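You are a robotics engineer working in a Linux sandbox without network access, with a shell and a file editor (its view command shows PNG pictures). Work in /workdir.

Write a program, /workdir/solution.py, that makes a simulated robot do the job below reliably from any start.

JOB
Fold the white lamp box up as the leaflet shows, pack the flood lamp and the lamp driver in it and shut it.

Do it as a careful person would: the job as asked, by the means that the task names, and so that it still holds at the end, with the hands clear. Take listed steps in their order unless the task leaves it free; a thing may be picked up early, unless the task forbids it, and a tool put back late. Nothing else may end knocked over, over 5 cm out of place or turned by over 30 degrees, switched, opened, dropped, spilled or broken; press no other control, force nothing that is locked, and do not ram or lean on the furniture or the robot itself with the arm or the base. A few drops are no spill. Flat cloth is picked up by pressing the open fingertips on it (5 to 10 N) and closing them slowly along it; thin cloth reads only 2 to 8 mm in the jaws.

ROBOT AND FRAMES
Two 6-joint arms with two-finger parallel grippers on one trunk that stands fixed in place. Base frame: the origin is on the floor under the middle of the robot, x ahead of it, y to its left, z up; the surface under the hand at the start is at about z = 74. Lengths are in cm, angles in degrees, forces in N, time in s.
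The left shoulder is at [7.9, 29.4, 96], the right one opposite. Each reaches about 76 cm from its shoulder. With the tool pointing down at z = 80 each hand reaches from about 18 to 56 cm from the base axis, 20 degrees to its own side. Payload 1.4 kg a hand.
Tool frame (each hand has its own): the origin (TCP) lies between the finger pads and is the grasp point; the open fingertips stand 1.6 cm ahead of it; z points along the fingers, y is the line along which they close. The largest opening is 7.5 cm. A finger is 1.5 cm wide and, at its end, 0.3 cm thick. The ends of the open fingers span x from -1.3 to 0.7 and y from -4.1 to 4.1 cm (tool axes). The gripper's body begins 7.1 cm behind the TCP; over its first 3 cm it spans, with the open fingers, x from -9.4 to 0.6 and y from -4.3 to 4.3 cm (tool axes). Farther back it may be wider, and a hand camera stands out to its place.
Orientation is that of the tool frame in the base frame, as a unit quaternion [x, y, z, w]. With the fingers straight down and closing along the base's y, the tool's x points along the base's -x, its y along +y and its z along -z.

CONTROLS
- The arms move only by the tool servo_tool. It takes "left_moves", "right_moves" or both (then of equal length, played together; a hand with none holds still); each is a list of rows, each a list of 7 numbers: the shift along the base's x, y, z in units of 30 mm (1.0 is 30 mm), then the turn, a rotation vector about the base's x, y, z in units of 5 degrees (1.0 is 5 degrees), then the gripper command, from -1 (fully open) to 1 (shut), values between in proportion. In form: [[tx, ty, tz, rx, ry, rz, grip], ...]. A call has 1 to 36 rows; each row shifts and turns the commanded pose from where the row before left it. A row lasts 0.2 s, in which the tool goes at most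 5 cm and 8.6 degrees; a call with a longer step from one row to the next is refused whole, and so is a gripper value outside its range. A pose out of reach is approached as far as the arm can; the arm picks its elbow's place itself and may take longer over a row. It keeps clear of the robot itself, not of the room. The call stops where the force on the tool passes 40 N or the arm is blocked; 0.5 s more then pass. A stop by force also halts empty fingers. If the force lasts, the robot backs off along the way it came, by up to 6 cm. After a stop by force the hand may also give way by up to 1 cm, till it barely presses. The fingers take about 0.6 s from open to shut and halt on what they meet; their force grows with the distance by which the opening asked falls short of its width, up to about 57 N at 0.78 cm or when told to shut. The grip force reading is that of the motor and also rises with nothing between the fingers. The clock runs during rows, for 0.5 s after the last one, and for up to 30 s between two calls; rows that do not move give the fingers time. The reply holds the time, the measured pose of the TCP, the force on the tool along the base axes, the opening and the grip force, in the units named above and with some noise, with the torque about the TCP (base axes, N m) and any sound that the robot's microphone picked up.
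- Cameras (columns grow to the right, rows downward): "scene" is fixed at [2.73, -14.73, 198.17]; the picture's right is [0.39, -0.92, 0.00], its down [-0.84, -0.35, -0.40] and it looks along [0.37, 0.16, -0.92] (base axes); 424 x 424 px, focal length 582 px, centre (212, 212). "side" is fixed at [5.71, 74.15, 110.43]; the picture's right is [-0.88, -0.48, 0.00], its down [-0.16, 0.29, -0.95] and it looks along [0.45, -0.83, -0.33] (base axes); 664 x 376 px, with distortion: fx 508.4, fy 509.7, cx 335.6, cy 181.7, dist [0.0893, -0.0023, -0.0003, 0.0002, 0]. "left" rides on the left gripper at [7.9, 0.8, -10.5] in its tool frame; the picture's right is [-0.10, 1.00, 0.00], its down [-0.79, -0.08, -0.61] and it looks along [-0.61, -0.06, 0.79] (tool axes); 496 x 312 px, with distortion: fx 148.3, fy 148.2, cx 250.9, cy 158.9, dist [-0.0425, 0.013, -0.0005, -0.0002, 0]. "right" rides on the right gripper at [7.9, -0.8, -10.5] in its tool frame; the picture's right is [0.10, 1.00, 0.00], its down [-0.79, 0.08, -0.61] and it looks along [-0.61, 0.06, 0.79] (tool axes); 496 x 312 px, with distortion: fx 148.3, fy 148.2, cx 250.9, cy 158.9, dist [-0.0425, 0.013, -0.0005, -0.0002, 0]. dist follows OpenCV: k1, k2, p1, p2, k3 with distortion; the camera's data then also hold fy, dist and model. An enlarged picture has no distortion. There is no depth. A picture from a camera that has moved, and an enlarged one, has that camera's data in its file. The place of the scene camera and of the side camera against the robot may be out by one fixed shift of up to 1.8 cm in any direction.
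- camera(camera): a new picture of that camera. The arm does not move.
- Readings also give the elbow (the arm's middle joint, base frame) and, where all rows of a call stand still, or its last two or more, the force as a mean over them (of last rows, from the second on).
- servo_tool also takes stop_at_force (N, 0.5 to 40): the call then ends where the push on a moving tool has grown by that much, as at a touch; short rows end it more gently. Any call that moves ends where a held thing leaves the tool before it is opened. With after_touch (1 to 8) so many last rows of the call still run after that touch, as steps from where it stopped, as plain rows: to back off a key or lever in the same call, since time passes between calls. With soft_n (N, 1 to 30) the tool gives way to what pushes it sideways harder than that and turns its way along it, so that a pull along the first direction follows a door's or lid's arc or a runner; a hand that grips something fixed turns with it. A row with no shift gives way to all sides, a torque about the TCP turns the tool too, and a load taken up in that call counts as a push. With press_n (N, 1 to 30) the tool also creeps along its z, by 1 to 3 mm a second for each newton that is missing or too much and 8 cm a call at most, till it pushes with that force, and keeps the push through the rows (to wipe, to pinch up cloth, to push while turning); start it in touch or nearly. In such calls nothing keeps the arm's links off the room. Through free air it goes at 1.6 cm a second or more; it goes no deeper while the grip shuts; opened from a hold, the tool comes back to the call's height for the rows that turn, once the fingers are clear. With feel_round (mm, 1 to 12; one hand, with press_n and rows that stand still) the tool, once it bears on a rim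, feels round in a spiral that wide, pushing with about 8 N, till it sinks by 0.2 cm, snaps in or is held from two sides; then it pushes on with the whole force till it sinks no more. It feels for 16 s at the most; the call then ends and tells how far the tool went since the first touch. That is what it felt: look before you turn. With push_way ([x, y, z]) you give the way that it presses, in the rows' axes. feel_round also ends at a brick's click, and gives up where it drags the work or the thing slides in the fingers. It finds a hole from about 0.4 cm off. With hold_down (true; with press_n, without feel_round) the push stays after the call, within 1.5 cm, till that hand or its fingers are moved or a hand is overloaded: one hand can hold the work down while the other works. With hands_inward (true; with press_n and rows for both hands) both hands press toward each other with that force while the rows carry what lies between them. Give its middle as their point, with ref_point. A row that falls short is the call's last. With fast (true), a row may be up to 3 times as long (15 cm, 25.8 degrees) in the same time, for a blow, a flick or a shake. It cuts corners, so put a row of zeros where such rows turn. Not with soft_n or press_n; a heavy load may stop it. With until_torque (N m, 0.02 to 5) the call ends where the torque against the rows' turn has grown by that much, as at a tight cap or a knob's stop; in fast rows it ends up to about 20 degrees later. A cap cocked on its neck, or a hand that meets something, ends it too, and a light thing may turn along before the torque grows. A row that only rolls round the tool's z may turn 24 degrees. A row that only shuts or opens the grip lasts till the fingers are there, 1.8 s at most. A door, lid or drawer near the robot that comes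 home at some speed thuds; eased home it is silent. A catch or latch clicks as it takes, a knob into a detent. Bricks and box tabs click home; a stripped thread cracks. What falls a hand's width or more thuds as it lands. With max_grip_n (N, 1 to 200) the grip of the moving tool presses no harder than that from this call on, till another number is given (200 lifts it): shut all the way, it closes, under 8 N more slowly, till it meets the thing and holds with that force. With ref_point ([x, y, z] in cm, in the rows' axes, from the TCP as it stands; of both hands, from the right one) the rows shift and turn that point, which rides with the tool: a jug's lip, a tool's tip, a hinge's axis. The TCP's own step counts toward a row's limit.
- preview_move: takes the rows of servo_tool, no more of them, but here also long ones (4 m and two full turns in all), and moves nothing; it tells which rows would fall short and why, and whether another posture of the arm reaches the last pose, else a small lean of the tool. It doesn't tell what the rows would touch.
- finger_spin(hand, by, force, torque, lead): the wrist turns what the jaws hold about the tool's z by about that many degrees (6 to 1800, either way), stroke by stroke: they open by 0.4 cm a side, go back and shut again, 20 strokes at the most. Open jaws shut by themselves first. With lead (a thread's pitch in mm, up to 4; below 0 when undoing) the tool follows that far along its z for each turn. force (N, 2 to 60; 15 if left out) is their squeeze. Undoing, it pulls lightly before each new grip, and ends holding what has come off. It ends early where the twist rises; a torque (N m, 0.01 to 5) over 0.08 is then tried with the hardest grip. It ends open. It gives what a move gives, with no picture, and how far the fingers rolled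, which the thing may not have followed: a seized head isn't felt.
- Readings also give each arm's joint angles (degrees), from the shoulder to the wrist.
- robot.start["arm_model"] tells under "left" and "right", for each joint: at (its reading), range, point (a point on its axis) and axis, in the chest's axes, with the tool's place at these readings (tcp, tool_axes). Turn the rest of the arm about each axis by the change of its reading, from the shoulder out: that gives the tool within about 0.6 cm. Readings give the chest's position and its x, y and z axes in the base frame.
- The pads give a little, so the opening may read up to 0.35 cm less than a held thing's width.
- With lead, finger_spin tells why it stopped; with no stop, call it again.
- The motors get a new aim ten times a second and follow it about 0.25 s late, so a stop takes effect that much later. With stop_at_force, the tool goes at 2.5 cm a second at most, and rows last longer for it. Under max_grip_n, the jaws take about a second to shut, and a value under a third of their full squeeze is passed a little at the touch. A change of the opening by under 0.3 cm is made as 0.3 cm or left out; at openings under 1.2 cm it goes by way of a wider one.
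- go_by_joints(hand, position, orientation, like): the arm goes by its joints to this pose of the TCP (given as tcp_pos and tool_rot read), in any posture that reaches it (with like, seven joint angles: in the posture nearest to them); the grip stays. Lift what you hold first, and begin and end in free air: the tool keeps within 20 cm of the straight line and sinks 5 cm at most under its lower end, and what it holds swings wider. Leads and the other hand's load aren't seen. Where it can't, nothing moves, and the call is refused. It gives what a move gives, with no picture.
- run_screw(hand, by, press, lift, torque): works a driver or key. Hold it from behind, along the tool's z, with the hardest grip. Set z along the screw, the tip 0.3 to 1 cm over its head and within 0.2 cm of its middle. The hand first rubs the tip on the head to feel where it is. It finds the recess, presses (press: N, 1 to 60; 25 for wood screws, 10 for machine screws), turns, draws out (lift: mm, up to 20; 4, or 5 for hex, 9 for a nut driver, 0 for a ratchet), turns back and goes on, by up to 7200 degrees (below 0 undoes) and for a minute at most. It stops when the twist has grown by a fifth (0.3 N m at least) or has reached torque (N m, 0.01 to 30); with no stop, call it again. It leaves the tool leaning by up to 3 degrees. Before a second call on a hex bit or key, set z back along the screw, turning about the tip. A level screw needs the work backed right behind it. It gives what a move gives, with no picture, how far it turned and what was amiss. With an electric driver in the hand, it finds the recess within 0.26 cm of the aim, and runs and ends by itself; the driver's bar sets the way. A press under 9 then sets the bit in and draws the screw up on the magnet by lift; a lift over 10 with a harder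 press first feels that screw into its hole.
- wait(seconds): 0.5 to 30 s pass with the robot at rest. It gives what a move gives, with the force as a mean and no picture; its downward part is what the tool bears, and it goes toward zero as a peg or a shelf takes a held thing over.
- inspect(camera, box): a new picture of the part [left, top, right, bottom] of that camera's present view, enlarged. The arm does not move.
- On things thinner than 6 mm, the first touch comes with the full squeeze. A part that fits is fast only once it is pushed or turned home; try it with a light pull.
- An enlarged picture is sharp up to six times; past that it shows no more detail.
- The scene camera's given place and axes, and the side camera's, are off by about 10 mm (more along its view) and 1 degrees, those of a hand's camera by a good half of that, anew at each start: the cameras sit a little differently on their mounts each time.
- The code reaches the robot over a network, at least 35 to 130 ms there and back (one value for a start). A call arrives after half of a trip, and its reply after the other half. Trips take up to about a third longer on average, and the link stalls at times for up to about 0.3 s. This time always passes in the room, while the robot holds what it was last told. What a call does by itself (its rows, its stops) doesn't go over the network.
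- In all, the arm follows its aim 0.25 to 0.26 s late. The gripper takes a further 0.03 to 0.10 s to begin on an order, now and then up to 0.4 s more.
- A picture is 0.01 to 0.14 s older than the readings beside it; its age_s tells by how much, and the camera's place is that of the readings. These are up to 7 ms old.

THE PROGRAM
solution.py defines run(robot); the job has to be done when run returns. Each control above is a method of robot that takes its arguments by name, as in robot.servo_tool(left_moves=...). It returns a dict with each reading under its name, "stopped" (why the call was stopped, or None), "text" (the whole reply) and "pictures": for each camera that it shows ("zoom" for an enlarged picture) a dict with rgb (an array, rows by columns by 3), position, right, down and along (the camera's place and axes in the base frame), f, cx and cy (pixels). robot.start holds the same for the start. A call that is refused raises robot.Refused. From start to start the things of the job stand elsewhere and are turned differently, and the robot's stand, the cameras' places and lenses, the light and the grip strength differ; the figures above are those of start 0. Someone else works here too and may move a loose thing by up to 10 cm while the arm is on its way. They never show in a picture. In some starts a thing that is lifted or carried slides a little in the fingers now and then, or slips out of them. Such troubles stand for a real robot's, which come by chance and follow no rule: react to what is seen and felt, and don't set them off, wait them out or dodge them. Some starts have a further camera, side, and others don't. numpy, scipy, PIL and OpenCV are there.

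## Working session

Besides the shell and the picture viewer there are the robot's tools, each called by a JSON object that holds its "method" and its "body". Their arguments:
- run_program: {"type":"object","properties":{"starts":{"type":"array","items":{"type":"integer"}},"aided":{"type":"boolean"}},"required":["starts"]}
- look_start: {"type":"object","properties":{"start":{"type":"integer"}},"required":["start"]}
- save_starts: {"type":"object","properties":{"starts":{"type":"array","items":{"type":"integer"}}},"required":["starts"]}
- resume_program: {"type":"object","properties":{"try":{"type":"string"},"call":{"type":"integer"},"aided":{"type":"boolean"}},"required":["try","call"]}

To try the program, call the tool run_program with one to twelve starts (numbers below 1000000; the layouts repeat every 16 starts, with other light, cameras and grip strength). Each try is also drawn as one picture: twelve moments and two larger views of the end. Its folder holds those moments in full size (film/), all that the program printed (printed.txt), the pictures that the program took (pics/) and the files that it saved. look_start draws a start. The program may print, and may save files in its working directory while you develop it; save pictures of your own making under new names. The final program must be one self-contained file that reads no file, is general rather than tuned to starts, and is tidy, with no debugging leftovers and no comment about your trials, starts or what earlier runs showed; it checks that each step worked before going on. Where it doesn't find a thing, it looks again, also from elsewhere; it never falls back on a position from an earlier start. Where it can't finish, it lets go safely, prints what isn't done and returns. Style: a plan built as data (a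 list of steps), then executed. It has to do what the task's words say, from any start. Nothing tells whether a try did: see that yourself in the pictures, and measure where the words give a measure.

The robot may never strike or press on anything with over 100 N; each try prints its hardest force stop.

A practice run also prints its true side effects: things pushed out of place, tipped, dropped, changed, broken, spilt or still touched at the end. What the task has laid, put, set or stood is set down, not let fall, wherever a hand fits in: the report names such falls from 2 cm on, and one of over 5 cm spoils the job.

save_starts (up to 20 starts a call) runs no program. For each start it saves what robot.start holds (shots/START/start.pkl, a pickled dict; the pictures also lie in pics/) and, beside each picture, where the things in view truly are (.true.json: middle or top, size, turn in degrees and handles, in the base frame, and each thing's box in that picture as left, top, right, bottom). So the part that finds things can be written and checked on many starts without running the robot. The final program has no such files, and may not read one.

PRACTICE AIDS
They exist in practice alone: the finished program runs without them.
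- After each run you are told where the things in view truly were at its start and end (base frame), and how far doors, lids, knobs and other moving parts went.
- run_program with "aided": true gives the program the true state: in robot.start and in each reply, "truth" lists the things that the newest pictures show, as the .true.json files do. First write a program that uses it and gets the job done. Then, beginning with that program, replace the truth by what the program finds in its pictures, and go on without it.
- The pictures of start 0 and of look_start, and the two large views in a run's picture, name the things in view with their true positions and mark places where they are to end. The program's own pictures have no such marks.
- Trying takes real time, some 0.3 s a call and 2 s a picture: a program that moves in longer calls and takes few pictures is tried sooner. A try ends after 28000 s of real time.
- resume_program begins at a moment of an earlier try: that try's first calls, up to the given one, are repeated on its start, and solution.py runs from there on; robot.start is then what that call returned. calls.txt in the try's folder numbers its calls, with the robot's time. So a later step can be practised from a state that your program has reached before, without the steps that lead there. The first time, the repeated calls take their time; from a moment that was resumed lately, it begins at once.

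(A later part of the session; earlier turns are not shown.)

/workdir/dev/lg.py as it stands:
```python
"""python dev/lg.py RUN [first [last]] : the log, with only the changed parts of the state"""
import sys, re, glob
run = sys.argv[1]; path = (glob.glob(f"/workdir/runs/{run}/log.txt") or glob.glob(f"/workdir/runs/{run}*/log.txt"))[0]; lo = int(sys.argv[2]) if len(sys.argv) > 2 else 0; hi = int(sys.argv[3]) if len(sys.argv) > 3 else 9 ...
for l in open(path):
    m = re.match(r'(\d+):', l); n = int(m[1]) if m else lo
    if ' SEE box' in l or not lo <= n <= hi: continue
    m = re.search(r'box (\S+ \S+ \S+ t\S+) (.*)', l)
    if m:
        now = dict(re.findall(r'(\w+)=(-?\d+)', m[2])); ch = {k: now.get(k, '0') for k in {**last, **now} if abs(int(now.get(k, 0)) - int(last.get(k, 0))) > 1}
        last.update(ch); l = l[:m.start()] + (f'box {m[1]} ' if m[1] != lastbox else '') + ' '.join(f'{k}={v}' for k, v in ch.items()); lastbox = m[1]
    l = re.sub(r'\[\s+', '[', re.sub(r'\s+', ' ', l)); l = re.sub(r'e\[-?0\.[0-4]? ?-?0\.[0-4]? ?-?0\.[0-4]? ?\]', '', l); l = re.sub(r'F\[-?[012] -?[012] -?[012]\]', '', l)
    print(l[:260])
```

{"method": "run_program", "body": {"starts": [1,2,4,5,7,10,13,14], "aided": true}}

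```text
start 1: the program ran to its end; ended at 508 s after 275 calls; force stops 0; side effects: none; picture: runs/045_start1/film.png
truly, at the start (base frame, cm): white lamp box middle [42.6, -12.1, 74.1], turned -43.0 degrees; flood lamp middle [54.2, 28.6, 75.2], turned 172.0 degrees; white lamp box inside top [42.9, -11.8, 74.2], turned -43.0 degrees; lamp driver middle [54.9, -35.1, 74.9], turned -62.0 degrees; white lamp box front wall middle [37.0, -18.1, 74.1], turned to 0.0 degrees (shut 90.0, open 0.0); red lead middle [37.9, 66.9, 74.3]; red plug middle [47.2, 64.6, 74.6], turned -90.0 degrees; white lamp box right front ear middle [44.8, -25.2, 74.1], turned to -0.0 degrees (shut 90.0, open 0.0); white lamp box left front ear middle [29.4, -10.7, 74.1], turned to -0.0 degrees (shut 90.0, open 0.0); red plug middle [47.2, 69.3, 74.6], turned -90.0 degrees; white lamp box right outer wall middle [51.1, -20.2, 74.1], turned to -0.0 degrees (shut 90.0, open 0.0); white lamp box right wall top middle [53.6, -22.5, 74.1], turned to -0.0 degrees (shut 90.0, open 0.0); white lamp box left outer wall middle [34.1, -4.1, 74.1], turned to -0.0 degrees (shut 90.0, open 0.0); white lamp box right inner wall middle [55.9, -24.7, 74.1], turned to -0.0 degrees (shut 90.0, open 0.0); white lamp box left wall top middle [31.7, -1.8, 74.1], turned to -0.0 degrees (shut 90.0, open 0.0); white lamp box back wall middle [48.3, -6.2, 74.1], turned to -0.0 degrees (shut 90.0, open 0.0)
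truly, at the end (base frame, cm): white lamp box middle [40.5, 0.3, 74.1], turned -90.0 degrees; flood lamp middle [40.5, 2.7, 75.4], turned 177.0 degrees; white lamp box inside top [40.9, 0.3, 74.2], turned -90.0 degrees; lamp driver middle [40.5, -3.6, 75.1], turned -1.0 degrees; white lamp box right wall top middle [40.4, -8.0, 80.3], turned to 92.6 degrees (shut 90.0, open 0.0); white lamp box left wall top middle [40.5, 8.7, 80.3], turned to 90.5 degrees (shut 90.0, open 0.0); white lamp box right outer wall middle [40.4, -8.3, 77.2], turned to 89.6 degrees (shut 90.0, open 0.0); white lamp box right lid wing middle [40.4, -7.5, 77.8], turned to 89.1 degrees (shut 90.0, open 0.0); white lamp box right front ear middle [37.5, -8.0, 77.1], turned to 89.4 degrees (shut 90.0, open 0.0); white lamp box right inner wall middle [40.4, -7.8, 77.3], turned to 86.7 degrees (shut 90.0, open 0.0); white lamp box left front ear middle [37.6, 8.7, 77.1], turned to 89.5 degrees (shut 90.0, open 0.0); white lamp box right back ear middle [43.2, -8.0, 77.0], turned to 89.5 degrees (shut 90.0, open 0.0); white lamp box left outer wall middle [40.5, 8.9, 77.2], turned to 89.6 degrees (shut 90.0, open 0.0); white lamp box left lid wing middle [40.5, 8.1, 77.8], turned to 89.1 degrees (shut 90.0, open 0.0); white lamp box left inner wall middle [40.5, 8.4, 77.3], turned to 88.8 degrees (shut 90.0, open 0.0); white lamp box left back ear middle [43.3, 8.7, 77.0], turned to 89.5 degrees (shut 90.0, open 0.0)
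truly, parts that move: white lamp box front wall turns from 90 (shut) to 0 (open) degrees: 0 at the start, 0 to 153.4 on the way, 89.2 at the end; white lamp box right front ear turns from 90 (shut) to 0 (open) degrees: -0 at the start, -27.7 to 166.7 on the way, 89.4 at the end; white lamp box left front ear turns from 90 (shut) to 0 (open) degrees: -0 at the start, -27.7 to 170 on the way, 89.5 at the end; white lamp box right outer wall turns from 90 (shut) to 0 (open) degrees: -0 at the start, -0.1 to 90.4 on the way, 89.6 at the end; white lamp box right wall top turns from 90 (shut) to 0 (open) degrees: -0 at the start, -0.4 to 98.5 on the way, 92.6 at the end; white lamp box left outer wall turns from 90 (shut) to 0 (open) degrees: -0 at the start, -0.1 to 90.5 on the way, 89.6 at the end; white lamp box right inner wall turns from 90 (shut) to 0 (open) degrees: -0 at the start, -0 to 106.9 on the way, 86.7 at the end; white lamp box left wall top turns from 90 (shut) to 0 (open) degrees: -0 at the start, -0.4 to 100.1 on the way, 90.5 at the end

start 2: the program ran to its end; ended at 491 s after 265 calls; force stops 0; side effects: none; picture: runs/045_start2/film.png
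truly, at the start (base frame, cm): white lamp box middle [36.3, -2.1, 74.1], turned -51.0 degrees; flood lamp middle [41.8, 35.8, 75.2], turned 142.0 degrees; white lamp box inside top [36.6, -1.8, 74.2], turned -51.0 degrees; lamp driver middle [49.4, -25.0, 74.9], turned -168.0 degrees; white lamp box right front ear middle [36.8, -15.4, 74.1], turned to -0.0 degrees (shut 90.0, open 0.0); white lamp box right outer wall middle [43.7, -11.1, 74.1], turned to -0.0 degrees (shut 90.0, open 0.0); white lamp box right wall top middle [45.8, -13.7, 74.1], turned to -0.0 degrees (shut 90.0, open 0.0); white lamp box front wall middle [30.0, -7.3, 74.1], turned to 0.0 degrees (shut 90.0, open 0.0); white lamp box right inner wall middle [47.9, -16.2, 74.1], turned to -0.0 degrees (shut 90.0, open 0.0); white lamp box right back ear middle [49.2, -5.2, 74.1], turned to 0.0 degrees (shut 90.0, open 0.0); white lamp box left inner wall middle [24.7, 12.0, 74.1], turned to -0.0 degrees (shut 90.0, open 0.0); white lamp box left wall top middle [26.8, 9.5, 74.1], turned to -0.0 degrees (shut 90.0, open 0.0); white lamp box left back ear middle [35.8, 11.2, 74.1], turned to 0.0 degrees (shut 90.0, open 0.0); white lamp box left outer wall middle [28.9, 6.9, 74.1], turned to -0.0 degrees (shut 90.0, open 0.0); white lamp box back wall middle [42.6, 3.1, 74.1], turned to -0.0 degrees (shut 90.0, open 0.0); white lamp box left front ear middle [23.4, 1.0, 74.1], turned to -0.0 degrees (shut 90.0, open 0.0)
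truly, at the end (base frame, cm): white lamp box middle [35.4, 1.3, 74.1], turned -124.0 degrees; flood lamp middle [37.6, 3.4, 75.4], turned 146.0 degrees; white lamp box inside top [35.7, 1.1, 74.2], turned -124.0 degrees; lamp driver middle [33.3, -1.8, 75.1], turned 147.0 degrees; white lamp box right lid wing middle [32.4, -6.4, 84.8], turned to 81.3 degrees (shut 90.0, open 0.0); white lamp box left lid wing middle [41.3, 7.0, 84.8], turned to 84.5 degrees (shut 90.0, open 0.0); white lamp box left wall top middle [40.0, 8.3, 80.3], turned to 89.2 degrees (shut 90.0, open 0.0); white lamp box left front ear middle [37.6, 9.9, 77.0], turned to 89.5 degrees (shut 90.0, open 0.0); white lamp box right wall top middle [30.8, -5.7, 80.3], turned to 87.7 degrees (shut 90.0, open 0.0); white lamp box right back ear middle [33.1, -7.2, 77.0], turned to 89.5 degrees (shut 90.0, open 0.0); white lamp box lid middle [38.8, -0.9, 85.2], turned to 9.7 degrees (shut 90.0, open 0.0); white lamp box left outer wall middle [40.1, 8.5, 77.2], turned to 89.6 degrees (shut 90.0, open 0.0); white lamp box left inner wall middle [39.9, 8.1, 77.3], turned to 90.1 degrees (shut 90.0, open 0.0); white lamp box tuck flap middle [35.6, 1.1, 90.4], turned to 72.8 degrees (shut 90.0, open 0.0); white lamp box right outer wall middle [30.7, -5.9, 77.2], turned to 89.6 degrees (shut 90.0, open 0.0); white lamp box right inner wall middle [30.9, -5.4, 77.3], turned to 91.6 degrees (shut 90.0, open 0.0)
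truly, parts that move: white lamp box right front ear turns from 90 (shut) to 0 (open) degrees: -0 at the start, -25.6 to 162.2 on the way, 89.5 at the end; white lamp box right outer wall turns from 90 (shut) to 0 (open) degrees: -0 at the start, -0.1 to 90.4 on the way, 89.6 at the end; white lamp box right wall top turns from 90 (shut) to 0 (open) degrees: -0 at the start, -0.3 to 99.8 on the way, 87.7 at the end; white lamp box front wall turns from 90 (shut) to 0 (open) degrees: 0 at the start, 0 to 151.7 on the way, 90 at the end; white lamp box right inner wall turns from 90 (shut) to 0 (open) degrees: -0 at the start, -0 to 107.2 on the way, 91.6 at the end; white lamp box right back ear turns from 90 (shut) to 0 (open) degrees: 0 at the start, -29.1 to 150.8 on the way, 89.5 at the end; white lamp box left inner wall turns from 90 (shut) to 0 (open) degrees: -0 at the start, -0 to 110.1 on the way, 90.1 at the end; white lamp box left wall top turns from 90 (shut) to 0 (open) degrees: -0 at the start, -0.3 to 100.5 on the way, 89.2 at the end

start 4: the program ran to its end; ended at 610 s after 319 calls; force stops 0; side effects: none; picture: runs/045_start4/film.png
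truly, at the start (base frame, cm): white lamp box middle [48.8, -4.7, 74.1], turned 88.0 degrees; flood lamp middle [42.3, 21.8, 75.2], turned -126.0 degrees; white lamp box inside top [48.4, -4.7, 74.2], turned 88.0 degrees; lamp driver middle [29.7, -39.1, 74.9], turned -69.0 degrees; white lamp box right lid wing middle [32.9, 6.0, 74.1], turned to 0.0 degrees (shut 90.0, open 0.0); white lamp box tuck flap middle [24.8, -3.7, 74.1], turned to -0.0 degrees (shut 90.0, open 0.0); white lamp box lid middle [32.5, -4.1, 74.1], turned to -0.0 degrees (shut 90.0, open 0.0); white lamp box left lid wing middle [32.0, -14.1, 74.1], turned to 0.0 degrees (shut 90.0, open 0.0); white lamp box right back ear middle [41.2, 6.2, 74.1], turned to 0.0 degrees (shut 90.0, open 0.0); white lamp box left back ear middle [40.3, -15.0, 74.1], turned to 0.0 degrees (shut 90.0, open 0.0); white lamp box back wall middle [40.6, -4.4, 74.1], turned to -0.0 degrees (shut 90.0, open 0.0); white lamp box left outer wall middle [48.3, -16.4, 74.1], turned to -0.0 degrees (shut 90.0, open 0.0); white lamp box left wall top middle [48.2, -19.8, 74.1], turned to -0.0 degrees (shut 90.0, open 0.0); white lamp box right outer wall middle [49.3, 6.9, 74.1], turned to -0.0 degrees (shut 90.0, open 0.0); white lamp box left inner wall middle [48.0, -23.0, 74.1], turned to -0.0 degrees (shut 90.0, open 0.0); white lamp box right wall top middle [49.5, 10.3, 74.1], turned to -0.0 degrees (shut 90.0, open 0.0)
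truly, at the end (base frame, cm): white lamp box middle [42.6, 1.1, 74.1], turned -90.0 degrees; flood lamp middle [42.8, 3.3, 75.4], turned -92.0 degrees; white lamp box inside top [43.0, 1.1, 74.2], turned -90.0 degrees; lamp driver middle [42.9, -2.5, 75.1], turned -1.0 degrees; white lamp box right wall top middle [42.6, -7.2, 80.3], turned to 90.7 degrees (shut 90.0, open 0.0); white lamp box left wall top middle [42.7, 9.5, 80.3], turned to 94.5 degrees (shut 90.0, open 0.0); white lamp box right outer wall middle [42.6, -7.5, 77.2], turned to 89.6 degrees (shut 90.0, open 0.0); white lamp box right lid wing middle [42.6, -6.7, 77.8], turned to 89.1 degrees (shut 90.0, open 0.0); white lamp box right inner wall middle [42.6, -7.0, 77.3], turned to 88.6 degrees (shut 90.0, open 0.0); white lamp box right front ear middle [39.7, -7.2, 77.1], turned to 89.4 degrees (shut 90.0, open 0.0); white lamp box left front ear middle [39.8, 9.5, 77.1], turned to 89.4 degrees (shut 90.0, open 0.0); white lamp box right back ear middle [45.4, -7.2, 77.0], turned to 89.5 degrees (shut 90.0, open 0.0); white lamp box left outer wall middle [42.7, 9.7, 77.2], turned to 89.6 degrees (shut 90.0, open 0.0); white lamp box left lid wing middle [42.7, 8.9, 77.8], turned to 89.1 degrees (shut 90.0, open 0.0); white lamp box left inner wall middle [42.7, 9.2, 77.2], turned to 84.8 degrees (shut 90.0, open 0.0); white lamp box left back ear middle [45.5, 9.5, 77.0], turned to 89.5 degrees (shut 90.0, open 0.0)
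truly, parts that move: white lamp box right lid wing turns from 90 (shut) to 0 (open) degrees: 0 at the start, -0.4 to 149.9 on the way, 89.1 at the end; white lamp box tuck flap turns from 90 (shut) to 0 (open) degrees: -0 at the start, -0 to 118 on the way, 88.4 at the end; white lamp box lid turns from 90 (shut) to 0 (open) degrees: -0 at the start, -2.3 to 91.2 on the way, 91.2 at the end; white lamp box left lid wing turns from 90 (shut) to 0 (open) degrees: 0 at the start, 0 to 160.3 on the way, 89.1 at the end; white lamp box right back ear turns from 90 (shut) to 0 (open) degrees: 0 at the start, -24.8 to 156 on the way, 89.5 at the end; white lamp box left back ear turns from 90 (shut) to 0 (open) degrees: 0 at the start, -24.8 to 172 on the way, 89.5 at the end; white lamp box back wall turns from 90 (shut) to 0 (open) degrees: -0 at the start, -0 to 151.1 on the way, 91.2 at the end; white lamp box left outer wall turns from 90 (shut) to 0 (open) degrees: -0 at the start, -0.1 to 90.4 on the way, 89.6 at the end

start 5: the program ran to its end; ended at 12 s after 15 calls; force stops 0; side effects: none; picture: runs/045_start5/film.png
truly, at the start (base frame, cm): white lamp box middle [37.8, -17.8, 74.1], turned -47.0 degrees; flood lamp middle [41.4, 29.4, 75.2], turned 81.0 degrees; white lamp box inside top [38.1, -17.5, 74.2], turned -47.0 degrees; lamp driver middle [54.8, -50.3, 74.9], turned -106.0 degrees; white lamp box front wall middle [31.8, -23.4, 74.1], turned to 0.0 degrees (shut 90.0, open 0.0); white lamp box left front ear middle [24.7, -15.5, 74.1], turned to -0.0 degrees (shut 90.0, open 0.0); white lamp box right front ear middle [39.1, -31.0, 74.1], turned to -0.0 degrees (shut 90.0, open 0.0); white lamp box left outer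 wall middle [29.9, -9.2, 74.1], turned to -0.0 degrees (shut 90.0, open 0.0); white lamp box right outer wall middle [45.8, -26.4, 74.1], turned to -0.0 degrees (shut 90.0, open 0.0); white lamp box back wall middle [43.8, -12.2, 74.1], turned to -0.0 degrees (shut 90.0, open 0.0); white lamp box left wall top middle [27.6, -6.8, 74.1], turned to -0.0 degrees (shut 90.0, open 0.0); white lamp box right wall top middle [48.0, -28.8, 74.1], turned to -0.0 degrees (shut 90.0, open 0.0); red lead middle [32.9, 56.9, 74.3]; red plug middle [42.2, 54.6, 74.6], turned -90.0 degrees; white lamp box left back ear middle [36.5, -4.6, 74.1], turned to 0.0 degrees (shut 90.0, open 0.0); white lamp box right back ear middle [50.9, -20.1, 74.1], turned to 0.0 degrees (shut 90.0, open 0.0)
truly, at the end (base frame, cm): white lamp box middle [37.8, -17.8, 74.1], turned -47.0 degrees; flood lamp middle [41.4, 29.4, 75.2], turned 81.0 degrees; white lamp box inside top [38.1, -17.5, 74.2], turned -47.0 degrees; lamp driver middle [54.8, -50.3, 74.9], turned -106.0 degrees; white lamp box left lid wing middle [43.0, 0.7, 74.1], turned to 0.0 degrees (shut 90.0, open 0.0); white lamp box front wall middle [31.8, -23.4, 74.1], turned to 0.0 degrees (shut 90.0, open 0.0); white lamp box right front ear middle [39.1, -31.0, 74.1], turned to -0.0 degrees (shut 90.0, open 0.0); white lamp box right outer wall middle [45.8, -26.4, 74.1], turned to -0.0 degrees (shut 90.0, open 0.0); white lamp box left back ear middle [36.5, -4.6, 74.1], turned to 0.0 degrees (shut 90.0, open 0.0); white lamp box right wall top middle [48.0, -28.8, 74.1], turned to -0.0 degrees (shut 90.0, open 0.0); white lamp box back wall middle [43.8, -12.2, 74.1], turned to -0.0 degrees (shut 90.0, open 0.0); white lamp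 box right back ear middle [50.9, -20.1, 74.1], turned to 0.0 degrees (shut 90.0, open 0.0); white lamp box right inner wall middle [50.3, -31.2, 74.1], turned to -0.0 degrees (shut 90.0, open 0.0); white lamp box lid middle [49.8, -6.7, 74.1], turned to -0.0 degrees (shut 90.0, open 0.0); white lamp box left front ear middle [24.7, -15.5, 74.1], turned to -0.0 degrees (shut 90.0, open 0.0); white lamp box left wall top middle [27.6, -6.8, 74.1], turned to -0.0 degrees (shut 90.0, open 0.0)
truly, parts that move: white lamp box front wall turns from 90 (shut) to 0 (open) degrees: 0 at the start, 0 to 0 on the way, 0 at the end; white lamp box left front ear turns from 90 (shut) to 0 (open) degrees: -0 at the start, -0 to -0 on the way, -0 at the end; white lamp box right front ear turns from 90 (shut) to 0 (open) degrees: -0 at the start, -0 to -0 on the way, -0 at the end; white lamp box left outer wall turns from 90 (shut) to 0 (open) degrees: -0 at the start, -0 to -0 on the way, -0 at the end; white lamp box right outer wall turns from 90 (shut) to 0 (open) degrees: -0 at the start, -0 to -0 on the way, -0 at the end; white lamp box back wall turns from 90 (shut) to 0 (open) degrees: -0 at the start, -0 to -0 on the way, -0 at the end; white lamp box left wall top turns from 90 (shut) to 0 (open) degrees: -0 at the start, -0 to -0 on the way, -0 at the end; white lamp box right wall top turns from 90 (shut) to 0 (open) degrees: -0 at the start, -0 to -0 on the way, -0 at the end

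start 7: the program ran to its end; ended at 346 s after 183 calls; force stops 0; side effects: sales box is still touched; picture: runs/045_start7/film.png
truly, at the start (base frame, cm): white lamp box middle [43.9, 7.1, 74.1], turned 126.0 degrees; flood lamp middle [33.9, 31.2, 75.2], turned -24.0 degrees; white lamp box inside top [43.6, 6.9, 74.2], turned 126.0 degrees; lamp driver middle [35.1, -21.2, 74.9], turned -27.0 degrees; white lamp box right wall top middle [35.1, 19.3, 74.1], turned to -0.0 degrees (shut 90.0, open 0.0); white lamp box tuck flap middle [24.4, -6.9, 74.1], turned to -0.0 degrees (shut 90.0, open 0.0); white lamp box lid middle [30.7, -2.4, 74.1], turned to -0.0 degrees (shut 90.0, open 0.0); white lamp box right outer wall middle [37.1, 16.6, 74.1], turned to -0.0 degrees (shut 90.0, open 0.0); white lamp box right inner wall middle [33.2, 22.0, 74.1], turned to -0.0 degrees (shut 90.0, open 0.0); white lamp box right back ear middle [31.2, 11.0, 74.1], turned to 0.0 degrees (shut 90.0, open 0.0); white lamp box right front ear middle [44.2, 20.4, 74.1], turned to -0.0 degrees (shut 90.0, open 0.0); white lamp box right lid wing middle [24.8, 5.7, 74.1], turned to 0.0 degrees (shut 90.0, open 0.0); white lamp box left lid wing middle [36.5, -10.6, 74.1], turned to 0.0 degrees (shut 90.0, open 0.0); white lamp box back wall middle [37.3, 2.3, 74.1], turned to -0.0 degrees (shut 90.0, open 0.0); white lamp box left back ear middle [43.6, -6.1, 74.1], turned to 0.0 degrees (shut 90.0, open 0.0); white lamp box front wall middle [50.5, 11.9, 74.1], turned to 0.0 degrees (shut 90.0, open 0.0)
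truly, at the end (base frame, cm): white lamp box middle [40.8, -1.2, 74.1], turned -99.0 degrees; flood lamp middle [41.7, 31.9, 75.2], turned 0.0 degrees; white lamp box inside top [41.2, -1.3, 74.2], turned -99.0 degrees; lamp driver middle [40.7, -34.3, 74.9], turned -1.0 degrees; white lamp box left front ear middle [39.2, 7.6, 77.1], turned to 87.9 degrees (shut 90.0, open 0.0); white lamp box left back ear middle [45.3, 6.3, 77.3], turned to 95.4 degrees (shut 90.0, open 0.0); white lamp box front wall middle [35.7, -0.4, 77.2], turned to 88.0 degrees (shut 90.0, open 0.0); white lamp box left outer wall middle [42.7, 10.3, 74.1], turned to 0.1 degrees (shut 90.0, open 0.0); white lamp box back wall middle [46.2, -2.1, 77.2], turned to 83.6 degrees (shut 90.0, open 0.0); white lamp box left wall top middle [43.3, 13.6, 74.1], turned to -0.0 degrees (shut 90.0, open 0.0); white lamp box lid middle [47.1, -2.3, 85.2], turned to -0.6 degrees (shut 90.0, open 0.0); white lamp box left lid wing middle [48.7, 7.6, 85.3], turned to 0.4 degrees (shut 90.0, open 0.0); white lamp box right inner wall middle [39.5, -9.2, 77.4], turned to 102.1 degrees (shut 90.0, open 0.0); white lamp box right front ear middle [36.5, -9.0, 77.1], turned to 89.4 degrees (shut 90.0, open 0.0); white lamp box right outer wall middle [39.4, -9.7, 77.2], turned to 89.6 degrees (shut 90.0, open 0.0); white lamp box left inner wall middle [43.8, 16.8, 74.1], turned to 0.0 degrees (shut 90.0, open 0.0)
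truly, parts that move: white lamp box right wall top turns from 90 (shut) to 0 (open) degrees: -0 at the start, -0 to 88.8 on the way, 77.1 at the end; white lamp box tuck flap turns from 90 (shut) to 0 (open) degrees: -0 at the start, -0 to 77.8 on the way, 3.8 at the end; white lamp box lid turns from 90 (shut) to 0 (open) degrees: -0 at the start, -2.9 to 2.6 on the way, -0.6 at the end; white lamp box right outer wall turns from 90 (shut) to 0 (open) degrees: -0 at the start, -0.1 to 90.4 on the way, 89.6 at the end; white lamp box right inner wall turns from 90 (shut) to 0 (open) degrees: -0 at the start, -0 to 107 on the way, 102.1 at the end; white lamp box right back ear turns from 90 (shut) to 0 (open) degrees: 0 at the start, -29.1 to 153.2 on the way, 89.4 at the end; white lamp box right front ear turns from 90 (shut) to 0 (open) degrees: -0 at the start, -16.3 to 162.4 on the way, 89.4 at the end; white lamp box right lid wing turns from 90 (shut) to 0 (open) degrees: 0 at the start, 0 to 0.3 on the way, 0.3 at the end

start 10: the program ran to its end; ended at 24 s after 31 calls; force stops 0; side effects: none; picture: runs/045_start10/film.png
truly, at the start (base frame, cm): white lamp box middle [24.9, -7.2, 74.1], turned -111.0 degrees; flood lamp middle [37.7, 33.8, 75.2], turned 85.0 degrees; white lamp box inside top [25.3, -7.3, 74.2], turned -111.0 degrees; lamp driver middle [44.5, -26.8, 74.9], turned 81.0 degrees; white lamp box left inner wall middle [31.5, 9.9, 74.1], turned to -0.0 degrees (shut 90.0, open 0.0); white lamp box left wall top middle [30.3, 6.8, 74.1], turned to -0.0 degrees (shut 90.0, open 0.0); white lamp box left outer wall middle [29.1, 3.7, 74.1], turned to -0.0 degrees (shut 90.0, open 0.0); white lamp box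 left front ear middle [21.2, 5.6, 74.1], turned to -0.0 degrees (shut 90.0, open 0.0); white lamp box left back ear middle [36.2, -0.2, 74.1], turned to 0.0 degrees (shut 90.0, open 0.0); white lamp box left lid wing middle [43.8, -3.7, 74.1], turned to 0.0 degrees (shut 90.0, open 0.0); white lamp box right back ear middle [28.5, -19.9, 74.1], turned to 0.0 degrees (shut 90.0, open 0.0); white lamp box back wall middle [32.5, -10.2, 74.1], turned to -0.0 degrees (shut 90.0, open 0.0); white lamp box front wall middle [17.3, -4.2, 74.1], turned to 0.0 degrees (shut 90.0, open 0.0); white lamp box right outer wall middle [20.6, -18.1, 74.1], turned to -0.0 degrees (shut 90.0, open 0.0); white lamp box right lid wing middle [36.5, -22.5, 74.1], turned to 0.0 degrees (shut 90.0, open 0.0); white lamp box right wall top middle [19.4, -21.2, 74.1], turned to -0.0 degrees (shut 90.0, open 0.0)
truly, at the end (base frame, cm): white lamp box middle [24.9, -7.2, 74.1], turned -111.0 degrees; flood lamp middle [37.7, 33.8, 75.2], turned 85.0 degrees; white lamp box inside top [25.3, -7.3, 74.2], turned -111.0 degrees; lamp driver middle [44.5, -26.8, 74.9], turned 81.0 degrees; white lamp box lid middle [40.1, -13.1, 74.1], turned to -0.0 degrees (shut 90.0, open 0.0); white lamp box tuck flap middle [47.3, -15.9, 74.1], turned to -0.0 degrees (shut 90.0, open 0.0); white lamp box back wall middle [32.5, -10.2, 74.1], turned to -0.0 degrees (shut 90.0, open 0.0); white lamp box left lid wing middle [43.8, -3.7, 74.1], turned to 0.0 degrees (shut 90.0, open 0.0); white lamp box left inner wall middle [31.5, 9.9, 74.1], turned to -0.0 degrees (shut 90.0, open 0.0); white lamp box right lid wing middle [36.5, -22.5, 74.1], turned to 0.0 degrees (shut 90.0, open 0.0); white lamp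 box left wall top middle [30.3, 6.8, 74.1], turned to -0.0 degrees (shut 90.0, open 0.0); white lamp box left back ear middle [36.2, -0.2, 74.1], turned to 0.0 degrees (shut 90.0, open 0.0); white lamp box right back ear middle [28.5, -19.9, 74.1], turned to 0.0 degrees (shut 90.0, open 0.0); white lamp box left outer wall middle [29.1, 3.7, 74.1], turned to -0.0 degrees (shut 90.0, open 0.0); white lamp box left front ear middle [21.2, 5.6, 74.1], turned to -0.0 degrees (shut 90.0, open 0.0); white lamp box right outer wall middle [20.6, -18.1, 74.1], turned to -0.0 degrees (shut 90.0, open 0.0)
truly, parts that move: white lamp box left inner wall turns from 90 (shut) to 0 (open) degrees: -0 at the start, -0 to -0 on the way, -0 at the end; white lamp box left wall top turns from 90 (shut) to 0 (open) degrees: -0 at the start, -0 to -0 on the way, -0 at the end; white lamp box left outer wall turns from 90 (shut) to 0 (open) degrees: -0 at the start, -0 to -0 on the way, -0 at the end; white lamp box left front ear turns from 90 (shut) to 0 (open) degrees: -0 at the start, -0 to -0 on the way, -0 at the end; white lamp box left back ear turns from 90 (shut) to 0 (open) degrees: 0 at the start, 0 to 0 on the way, 0 at the end; white lamp box left lid wing turns from 90 (shut) to 0 (open) degrees: 0 at the start, 0 to 0 on the way, 0 at the end; white lamp box right back ear turns from 90 (shut) to 0 (open) degrees: 0 at the start, 0 to 0 on the way, 0 at the end; white lamp box back wall turns from 90 (shut) to 0 (open) degrees: -0 at the start, -0 to -0 on the way, -0 at the end

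start 13: the program ran to its end; ended at 23 s after 31 calls; force stops 0; side effects: none; picture: runs/045_start13/film.png
truly, at the start (base frame, cm): white lamp box middle [43.1, -17.1, 74.1], turned -166.0 degrees; flood lamp middle [36.1, 21.7, 75.2], turned 57.0 degrees; white lamp box inside top [43.2, -17.5, 74.2], turned -166.0 degrees; lamp driver middle [56.2, -45.1, 74.9], turned -107.0 degrees; white lamp box right wall top middle [28.6, -20.7, 74.1], turned to -0.0 degrees (shut 90.0, open 0.0); white lamp box right back ear middle [34.8, -27.4, 74.1], turned to 0.0 degrees (shut 90.0, open 0.0); white lamp box right outer wall middle [31.8, -19.9, 74.1], turned to -0.0 degrees (shut 90.0, open 0.0); white lamp box right inner wall middle [25.4, -21.5, 74.1], turned to -0.0 degrees (shut 90.0, open 0.0); white lamp box right front ear middle [30.9, -11.8, 74.1], turned to -0.0 degrees (shut 90.0, open 0.0); white lamp box right lid wing middle [37.3, -35.4, 74.1], turned to 0.0 degrees (shut 90.0, open 0.0); white lamp box back wall middle [45.1, -25.1, 74.1], turned to -0.0 degrees (shut 90.0, open 0.0); white lamp box front wall middle [41.2, -9.2, 74.1], turned to 0.0 degrees (shut 90.0, open 0.0); white lamp box lid middle [47.1, -32.9, 74.1], turned to -0.0 degrees (shut 90.0, open 0.0); white lamp box left front ear middle [51.5, -6.8, 74.1], turned to -0.0 degrees (shut 90.0, open 0.0); white lamp box tuck flap middle [48.9, -40.4, 74.1], turned to -0.0 degrees (shut 90.0, open 0.0); white lamp box left back ear middle [55.3, -22.3, 74.1], turned to 0.0 degrees (shut 90.0, open 0.0)
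truly, at the end (base frame, cm): white lamp box middle [43.1, -17.1, 74.1], turned -166.0 degrees; flood lamp middle [36.1, 21.7, 75.2], turned 57.0 degrees; white lamp box inside top [43.2, -17.5, 74.2], turned -166.0 degrees; lamp driver middle [56.2, -45.1, 74.9], turned -107.0 degrees; white lamp box front wall middle [41.2, -9.2, 74.1], turned to 0.0 degrees (shut 90.0, open 0.0); white lamp box right front ear middle [30.9, -11.8, 74.1], turned to -0.0 degrees (shut 90.0, open 0.0); white lamp box right outer wall middle [31.8, -19.9, 74.1], turned to -0.0 degrees (shut 90.0, open 0.0); white lamp box left front ear middle [51.5, -6.8, 74.1], turned to -0.0 degrees (shut 90.0, open 0.0); white lamp box back wall middle [45.1, -25.1, 74.1], turned to -0.0 degrees (shut 90.0, open 0.0); white lamp box left outer wall middle [54.5, -14.3, 74.1], turned to -0.0 degrees (shut 90.0, open 0.0); white lamp box right wall top middle [28.6, -20.7, 74.1], turned to -0.0 degrees (shut 90.0, open 0.0); white lamp box right back ear middle [34.8, -27.4, 74.1], turned to 0.0 degrees (shut 90.0, open 0.0); white lamp box left wall top middle [57.7, -13.5, 74.1], turned to -0.0 degrees (shut 90.0, open 0.0); white lamp box left back ear middle [55.3, -22.3, 74.1], turned to 0.0 degrees (shut 90.0, open 0.0); white lamp box right inner wall middle [25.4, -21.5, 74.1], turned to -0.0 degrees (shut 90.0, open 0.0); white lamp box left inner wall middle [60.9, -12.7, 74.1], turned to -0.0 degrees (shut 90.0, open 0.0)
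truly, parts that move: white lamp box right wall top turns from 90 (shut) to 0 (open) degrees: -0 at the start, -0 to -0 on the way, -0 at the end; white lamp box right back ear turns from 90 (shut) to 0 (open) degrees: 0 at the start, 0 to 0 on the way, 0 at the end; white lamp box right outer wall turns from 90 (shut) to 0 (open) degrees: -0 at the start, -0 to -0 on the way, -0 at the end; white lamp box right inner wall turns from 90 (shut) to 0 (open) degrees: -0 at the start, -0 to -0 on the way, -0 at the end; white lamp box right front ear turns from 90 (shut) to 0 (open) degrees: -0 at the start, -0 to -0 on the way, -0 at the end; white lamp box right lid wing turns from 90 (shut) to 0 (open) degrees: 0 at the start, 0 to 0 on the way, 0 at the end; white lamp box back wall turns from 90 (shut) to 0 (open) degrees: -0 at the start, -0 to -0 on the way, -0 at the end; white lamp box front wall turns from 90 (shut) to 0 (open) degrees: 0 at the start, 0 to 0 on the way, 0 at the end

start 14: the program ran to its end; ended at 510 s after 279 calls; force stops 0; side effects: none; picture: runs/045_start14/film.png
truly, at the start (base frame, cm): white lamp box middle [36.7, -0.6, 74.1], turned -124.0 degrees; flood lamp middle [47.8, 21.9, 75.2], turned 70.0 degrees; white lamp box inside top [37.0, -0.8, 74.2], turned -124.0 degrees; lamp driver middle [35.5, -28.2, 74.9], turned 165.0 degrees; white lamp box right back ear middle [37.5, -13.9, 74.1], turned to 0.0 degrees (shut 90.0, open 0.0); white lamp box right inner wall middle [26.5, -15.8, 74.1], turned to -0.0 degrees (shut 90.0, open 0.0); white lamp box right wall top middle [28.3, -13.1, 74.1], turned to -0.0 degrees (shut 90.0, open 0.0); white lamp box right outer wall middle [30.2, -10.3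, 74.1], turned to -0.0 degrees (shut 90.0, open 0.0); white lamp box right lid wing middle [44.7, -18.1, 74.1], turned to 0.0 degrees (shut 90.0, open 0.0); white lamp box back wall middle [43.5, -5.2, 74.1], turned to -0.0 degrees (shut 90.0, open 0.0); white lamp box right front ear middle [24.1, -4.9, 74.1], turned to -0.0 degrees (shut 90.0, open 0.0); white lamp box lid middle [50.2, -9.7, 74.1], turned to -0.0 degrees (shut 90.0, open 0.0); white lamp box tuck flap middle [56.7, -14.0, 74.1], turned to -0.0 degrees (shut 90.0, open 0.0); white lamp box front wall middle [29.9, 3.9, 74.1], turned to 0.0 degrees (shut 90.0, open 0.0); red lead middle [32.9, 66.9, 74.3]; red plug middle [42.2, 64.6, 74.6], turned -90.0 degrees
truly, at the end (base frame, cm): white lamp box middle [36.5, 1.8, 74.1], turned -134.0 degrees; flood lamp middle [37.9, 4.2, 75.4], turned 46.0 degrees; white lamp box inside top [36.7, 1.5, 74.2], turned -134.0 degrees; lamp driver middle [33.8, -1.0, 75.1], turned 136.0 degrees; white lamp box right lid wing middle [31.8, -6.4, 85.0], turned to 53.7 degrees (shut 90.0, open 0.0); white lamp box left front ear middle [40.3, 9.7, 77.0], turned to 89.5 degrees (shut 90.0, open 0.0); white lamp box left wall top middle [42.3, 7.8, 80.3], turned to 90.7 degrees (shut 90.0, open 0.0); white lamp box left lid wing middle [43.2, 5.9, 85.0], turned to 91.6 degrees (shut 90.0, open 0.0); white lamp box lid middle [39.5, -1.2, 85.2], turned to 7.3 degrees (shut 90.0, open 0.0); white lamp box tuck flap middle [37.0, 1.2, 90.4], turned to 76.3 degrees (shut 90.0, open 0.0); white lamp box right back ear middle [32.6, -6.2, 77.0], turned to 89.5 degrees (shut 90.0, open 0.0); white lamp box front wall middle [32.8, 5.3, 77.2], turned to 90.1 degrees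 (shut 90.0, open 0.0); white lamp box left outer wall middle [42.5, 7.9, 77.2], turned to 89.6 degrees (shut 90.0, open 0.0); white lamp box left inner wall middle [42.1, 7.5, 77.3], turned to 88.6 degrees (shut 90.0, open 0.0); white lamp box right wall top middle [30.6, -4.2, 80.3], turned to 94.4 degrees (shut 90.0, open 0.0); white lamp box right outer wall middle [30.5, -4.4, 77.2], turned to 89.6 degrees (shut 90.0, open 0.0)
truly, parts that move: white lamp box right back ear turns from 90 (shut) to 0 (open) degrees: 0 at the start, -32.2 to 150.3 on the way, 89.5 at the end; white lamp box right inner wall turns from 90 (shut) to 0 (open) degrees: -0 at the start, -0 to 106.4 on the way, 85 at the end; white lamp box right wall top turns from 90 (shut) to 0 (open) degrees: -0 at the start, -0 to 96.5 on the way, 94.4 at the end; white lamp box right outer wall turns from 90 (shut) to 0 (open) degrees: -0 at the start, -0.1 to 90.4 on the way, 89.6 at the end; white lamp box right lid wing turns from 90 (shut) to 0 (open) degrees: 0 at the start, -2.2 to 100.8 on the way, 53.7 at the end; white lamp box back wall turns from 90 (shut) to 0 (open) degrees: -0 at the start, -0 to 154 on the way, 91.2 at the end; white lamp box right front ear turns from 90 (shut) to 0 (open) degrees: -0 at the start, -25.4 to 164.8 on the way, 89.5 at the end; white lamp box lid turns from 90 (shut) to 0 (open) degrees: -0 at the start, -3.5 to 9.7 on the way, 7.3 at the end
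```

```bash
cd /workdir; for s in 5 10 13; do echo == $s; python dev/lg.py 045_start$s | cut -c1-250 | tail -14; done; for s in 1 2 4 7 14; do echo == $s; grep -h " DO \|FAILED\|ALL DONE" runs/045_start$s/log.txt | awk '{printf "%s ", $3} END {print ""}'; done
```

```text
== 5
0:0s DO 0 find the flat box 
1:2s l[32.1 16.6 20.2] r[32.1 -16.9 20. ] box 37.8 -17.8 43 t0 
4:4s l[41.8 33.1 14.9] r[41.9 -33.3 14.7] 
7:6s l[42.2 6.4 14.3]e[0.2 -0.6 0.3] r[42.1 -25.1 14. ] 
10:9s l[40.2 4.3 12.7] r[40. -22.2 12.8] 
13:12s l[39. 4. 13.] r[38.9 -22.1 13.1] 
15:12s blank (38.6,-17.0,44.6) true (37.8,-17.8,43.0) edge 22.0 goal (34.0,-4.0,88.0) 8 {'fl': ('(40.9,31.2,80.0)', [41.4, 29.4, 75.2]), 'ld': ('(56.3,-49.1,76.2)', [54.8, -50.3, 74.9])} 
15:12s DO 1 get the lamp driver out of the way 
15:12s FAILED 1 get the lamp driver out of the way the lamp driver is out of reach 
15:12s CP failed 
== 10
10:8s l[30.2 4.7 12.7] r[29.9 -21.8 12.7] 
13:11s l[29. 4.1 13.2] r[28.8 -21.6 13. ] 
15:11s blank (24.4,-7.4,-21.9) true (24.9,-7.2,-21.0) edge 15.0 goal (34.0,4.0,-88.0) 8 {'fl': ('(37.5,33.8,84.3)', [37.7, 33.8, 75.2])} 
15:11s DO 1 get the lamp driver out of the way 
16:14s l[-4.6 31.9 16.1] r[13.4 -12.4 16.1] 
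17:15s l[-2. 25.2 20.4] r[10.5 -6. 20.4] 
20:17s l[-4.8 32. 16. ] r[13.1 -12.7 16. ] 
21:18s l[0.9 43.9 14.9] r[25.8 -17.2 15.2] 
24:20s l[-4.1 32. 15.9]e[0.6 -0.2 -0.1] r[13.5 -12.3 16.2] 
25:21s l[-9.6 36.3 15. ] r[12.9 -19.2 15.1] 
28:22s l[-4.7 32. 16.4] r[13. -12.8 16.2] 
29:24s l[7.4 23.5 17.2] r[16.2 1.6 17.3] 
31:24s FAILED 1 get the lamp driver out of the way the lamp driver is not to be seen 
31:24s CP failed 
== 13
10:8s l[40.2 4.3 12.9] r[39.9 -22.2 12.7] 
13:11s l[39.2 3.8 13.2] r[38.9 -22. 13.1] 
15:11s blank (42.2,-16.8,-76.1) true (43.1,-17.1,-76.0) edge 22.0 goal (34.0,4.0,-88.0) 7 {'fl': ('(35.5,22.3,59.4)', [36.1, 21.7, 75.2])} 
15:11s DO 1 get the lamp driver out of the way 
16:14s l[-42.1 -0.2 15.9] r[4.5 -11.5 15.9] 
17:15s l[-35. -1.6 20.6]e[0.2 -0.2 0.6] r[-2.5 -9.9 20.4] 
20:17s l[-42.1 -0. 16.1] r[4.4 -11.5 16.4] 
21:18s l[-48.6 11.4 14.9]e[-0.5 0.1 -0.1] r[15.5 -4.3 15.5]e[-0.2 0.1 0.5] 
24:20s l[-41.8 -0. 15.9] r[4.3 -11.3 15.9] 
25:20s l[-48.6 -1.7 15.1] r[9.7 -15.9 15.2] 
28:22s l[-42.3 -0.2 16. ] r[4.6 -11.8 16.1] 
29:23s l[-28.7 4.7 16.9] r[-5.2 -1.1 17.1] 
31:23s FAILED 1 get the lamp driver out of the way the lamp driver is not to be seen 
31:23s CP failed 
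== 1
0 1 3 3 4 5 6 7 8 9 10 11 12 13 14 15 16 17 18 21 22 23 24 25 26 27 28 29 30 DONE 
== 2
0 1 3 4 5 6 7 8 9 10 11 12 13 14 15 16 17 18 21 22 23 24 25 26 27 28 29 30 30 
== 4
0 2 3 3 3 3 3 3 3 4 4 5 6 7 8 9 10 11 12 13 14 15 16 17 18 21 21 22 23 24 25 26 27 28 29 30 DONE 
== 7
0 1 2 3 3 4 4 5 6 7 8 9 10 11 12 13 14 15 16 17 18 18 
== 14
0 1 2 3 4 5 6 7 8 9 10 11 12 13 14 15 16 17 18 21 22 23 24 25 26 27 28 29 30 30 
```

```bash
cd /workdir && python dev/lg.py 045_start7 | tail -42 | cut -c1-220
```

```text
134:254s DO 13 set the front wall upright 
135:258s l[-3.4 21.7 13.6] 
136:264s l[-1.3 3.9 4.7] r[-3.2 -21.8 13.9] 
137:265s l[-0.4 3.9 0.9] 
138:267s l[-0.8 4.1 -0.3]e[-0.3 0.2 -0.5]F[2 -3 9] 
141:271s r[-7.8 -6.6 2.8] 
142:273s r[-5.6 -7. 3.4] front=92
143:276s r[-6.4 -20. 12.3]e[0.6 -0.1 0.3] front=89
145:276s DO 14 set the back wall upright 
146:280s r[8. -7. 2.5] 
147:283s r[5.4 -7. 3.7]e[0.6 -0.1 0.1]F[4 -2 -1] back=92 lid=-2
148:286s r[3.2 -21.9 10.4] box 41.5 -1.9 -5 t0 
150:286s DO 15 lift the end of the right side 
151:289s r[-2.6 -22.6 0.9] 
152:292s r[-2.2 -21. -0.2]e[0.3 0.6 -0.2]F[-3 -12 6] 
153:295s r[-2.5 -17.5 5.4]e[-0.1 -1. 0.6]F[-2 -4 4] box 41.5 -1.3 -6 t0 rt=6 ri=56
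154:297s r[-2.3 -24. 4.7] rt=0 ri=25
156:297s DO 16 raise the right side 
157:299s r[-2.2 -19.1 2.3] 
158:301s r[-1.8 -18.5 2.7]e[0.2 0.6 0.4]F[-2 -1 3] ri=41
159:305s r[-2.8 -15.4 8.5]e[-0.8 -0.5 -0.4] box 41.0 -1.4 -9 t3 back=83 rt=4 ri=24 ro=40
160:306s r[-1.6 -17.1 12.7]e[0.4 0. 0.5] box 40.8 -1.3 -9 t0 lid=0 rt=1 ri=16
162:306s DO 17 crease the top of the right side 
163:309s r[-1.4 -15.5 4.3] 
164:312s r[-1. -6.5 7.9]e[0.7 -0. 0.9] rbe=90 rt=19 ri=47 ro=90
165:315s TEXT right hand out of reach, approached as far as the arm can: row 9 (row 9: the arm would meet the robot's body; short by 1.3 cm and 3.0 degrees) 
165:315s r[-1.8 -6.5 5.6]F[3 0 18] rt=84 ri=35 ro=88
167:322s r[-0.5 -10.4 10.1]e[1.3 0.4 1.1] box 40.8 -1.2 -9 t0 rbe=86 rt=50 ri=42 ro=49
169:322s DO 18 roll the right side over and lock it 
171:325s r[-1.8 -7.8 4.8] rbe=88 ro=80
172:330s r[-1.6 -7.8 2.9] rfe=89 rt=89 ri=79 ro=90
173:331s TEXT stopped in row 3 (right hand): the held thing left the tool; the commanded pose is now the measured one 
174:332s l[-0.9 4.1 -0.4]e[-0.9 0.9 -0.6]F[1 -2 16] box 40.8 -1.3 -9 t0 rbe=90 rt=72 ri=106
174:332s r[-1.5 -8.3 2.9] 
175:334s r[-1.5 -8.3 3. ]F[2 2 -3] box 40.8 -1.2 -9 t0 
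176:336s r[-1.9 -8.5 2.7]F[1 0 14] 
177:337s r[-2. -8.6 2.6]F[1 0 18] rt=74
178:338s r[-2.2 -8.7 2.4]e[-0.5 -0.3 -0.6]F[1 2 21] 
180:343s r[-1.5 -8.5 2.9] rt=77 ri=102
181:346s r[-3. -21.9 13.9] 
183:346s FAILED 18 roll the right side over and lock it it did not come off 
183:346s CP failed 
```

```bash
cd /workdir && for s in 2 14; do echo == $s; python dev/lg.py 045_start$s | sed -n '/DO 27/,$p' | cut -c1-200; done
```

```text
== 2
223:403s DO 27 fold the left wing 
224:407s r[4.8 -16. 11.5]e[-0.3 -0. -0.5] l[1.7 21.4 14.8] 
225:409s r[5. -6.2 10. ] 
226:413s r[5.2 -6.2 9.9] box 39.5 0.6 2 t0 
229:414s l[7.2 16.2 9.8]e[-0.4 0.7 -0.7] 
230:416s l[7.3 11.5 9.7] 
231:421s l[4.9 6. 9.2]e[0.1 0.7 -0.6] box 39.7 0.7 1 t0 lw=155
232:425s l[1.9 21.3 15. ] back=90 lw=85
234:425s DO 28 fold the tuck flap 
235:430s l[6.4 2.3 19.7]e[-0.5 0.3 -0.5] 
236:433s l[1.9 2.5 14.6]e[0.4 0.5 0.4]F[-3 1 4] box 39.7 0.7 2 t0 tuck=121
237:436s l[-0.1 17.4 21.8] tuck=64
239:436s DO 29 fold the right wing 
240:440s r[2.2 -20.9 15.4] 
241:443s l[-5.5 6.4 8.8] r[2.2 -21.2 14.9] 
242:445s l[-5.3 4.5 4. ]e[-0.3 0.5 -0.5] 
243:448s l[-5.2 4.4 3.9]e[-0.1 0.4 -0.6]F[0 2 3] box 39.8 0.7 1 t0 
246:450s r[7.4 -15.6 9.9]e[-0.2 -0.1 -0.6] box 39.8 0.7 2 t0 
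247:451s r[7.6 -11.2 9.6] 
248:456s r[5.4 -5.8 9.6]e[0.6 -0.5 -0.2]F[-1 -3 1] box 40.1 0.9 3 t0 rw=149
249:460s r[2.2 -21. 15.2] 
251:460s CP after 29 
251:460s DO 30 shut the lid 
252:464s l[-5.3 19.6 14.8]e[-0.2 0.6 -0.2] rw=81
255:468s l[2.5 2.1 19.8] r[7.5 -4.4 13.6] 
256:471s l[0.3 2.3 14.3]e[0.8 0.3 0.5]F[1 0 3] tuck=116 lid=9
257:473s r[4.4 -4.5 13.6] 
258:477s l[-3.5 2.3 8. ]e[0.7 0.3 0.4] r[-0.9 -4.9 9. ]e[1. -0.3 -0.1] box 36.7 0.7 -26 t0 tuck=129 lid=15
259:479s l[-8.4 2.8 8.5]e[-0.5 0.8 -0.5] tuck=73
260:480s l[-6.2 18.6 13.8]e[-0.2 0.6 -0.2] box 36.7 0.7 -27 t0 
261:482s r[-2.4 -5.9 4.4]e[0. -1.4 -2.1] box 35.6 1.1 -33 t0 lid=10
263:490s r[-1.6 -17.9 14.2] box 35.4 1.3 -34 t0 
265:490s FAILED 30 shut the lid it did not come off 
265:490s CP failed 
== 14
237:422s DO 27 fold the left wing 
238:427s r[4.7 -16.6 11.3]e[-0.5 -0.5 -0.7] l[2. 20.8 15.1] 
239:428s r[4.6 -6.6 9.4]e[-0.5 -0.4 -0.6] 
240:432s r[5. -6.5 9.6] box 39.1 0.1 -4 t0 back=90
243:434s l[7.6 15.5 10.4] 
244:436s l[7.5 11.1 9.9] 
245:440s l[5. 5.4 9.8]F[-3 1 0] box 39.3 0.1 -5 t0 lw=169 rw=-2
246:445s l[2.2 20.8 15.3] lw=92
248:445s DO 28 fold the tuck flap 
249:449s l[7. 1.9 20.2]F[3 -1 0] 
250:452s l[2. 2.1 14.6]e[0.5 0.1 0.3]F[-3 1 2] tuck=122
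251:456s l[0.4 17.1 22.2] tuck=64
253:456s DO 29 fold the right wing 
254:459s r[2.3 -21.5 15.1]e[0. -0.5 0.1] 
255:463s l[-5.2 6.1 9. ] r[1.9 -21.7 14.6]e[-0.2 -0.7 -0.4] 
256:464s l[-4.9 4. 4.5] 
257:468s l[-4.9 3.9 4.5] box 40.2 0.3 -4 t0 
260:470s r[7.5 -16. 10.1] box 40.2 0.3 -3 t0 
261:471s r[7.3 -11.7 9.5]e[-0.3 -0.5 -0.3] rt=94
262:476s r[5.5 -7. 9.4]e[0.6 -1.7 -0.4]F[-2 -6 2] box 40.6 0.6 0 t0 rw=101
263:480s r[2. -21.5 15.1]e[-0. -0.5 0.1] box 40.5 0.6 -1 t0 lid=2
265:480s CP after 29 
265:480s DO 30 shut the lid 
266:484s l[-4.5 18.9 15.2] rw=56
269:488s l[2.2 1.7 19.9] r[6.5 -4.9 13.1]e[-0.7 -0.4 -0.8] 
270:492s l[0.9 1.8 15.1]e[1.4 -0.1 1.3]F[-1 1 3] tuck=114 lid=9
271:493s r[4.4 -5. 13.6]e[0.2 -0.5 -0.1]F[3 0 0] tuck=116
272:497s l[-3. 1.9 8.4]e[1.2 -0.1 0.8] r[-1.8 -5.5 8.3]e[0.2 -1. -0.7] box 37.2 1.3 -40 t0 tuck=136 rw=54
273:499s l[-8.1 2.3 8.8] tuck=77
274:500s l[-5.5 18.3 14. ]e[0.5 0.3 0. ] 
275:502s r[-2.9 -6.3 4. ]e[-0.5 -1.9 -2.4] box 36.5 1.6 -44 t0 
277:510s r[-2.1 -18.5 14.2]e[-0.1 -0.5 0.2] box 36.5 1.8 -44 t0 lid=7
279:510s FAILED 30 shut the lid it did not come off 
279:510s CP failed 
```

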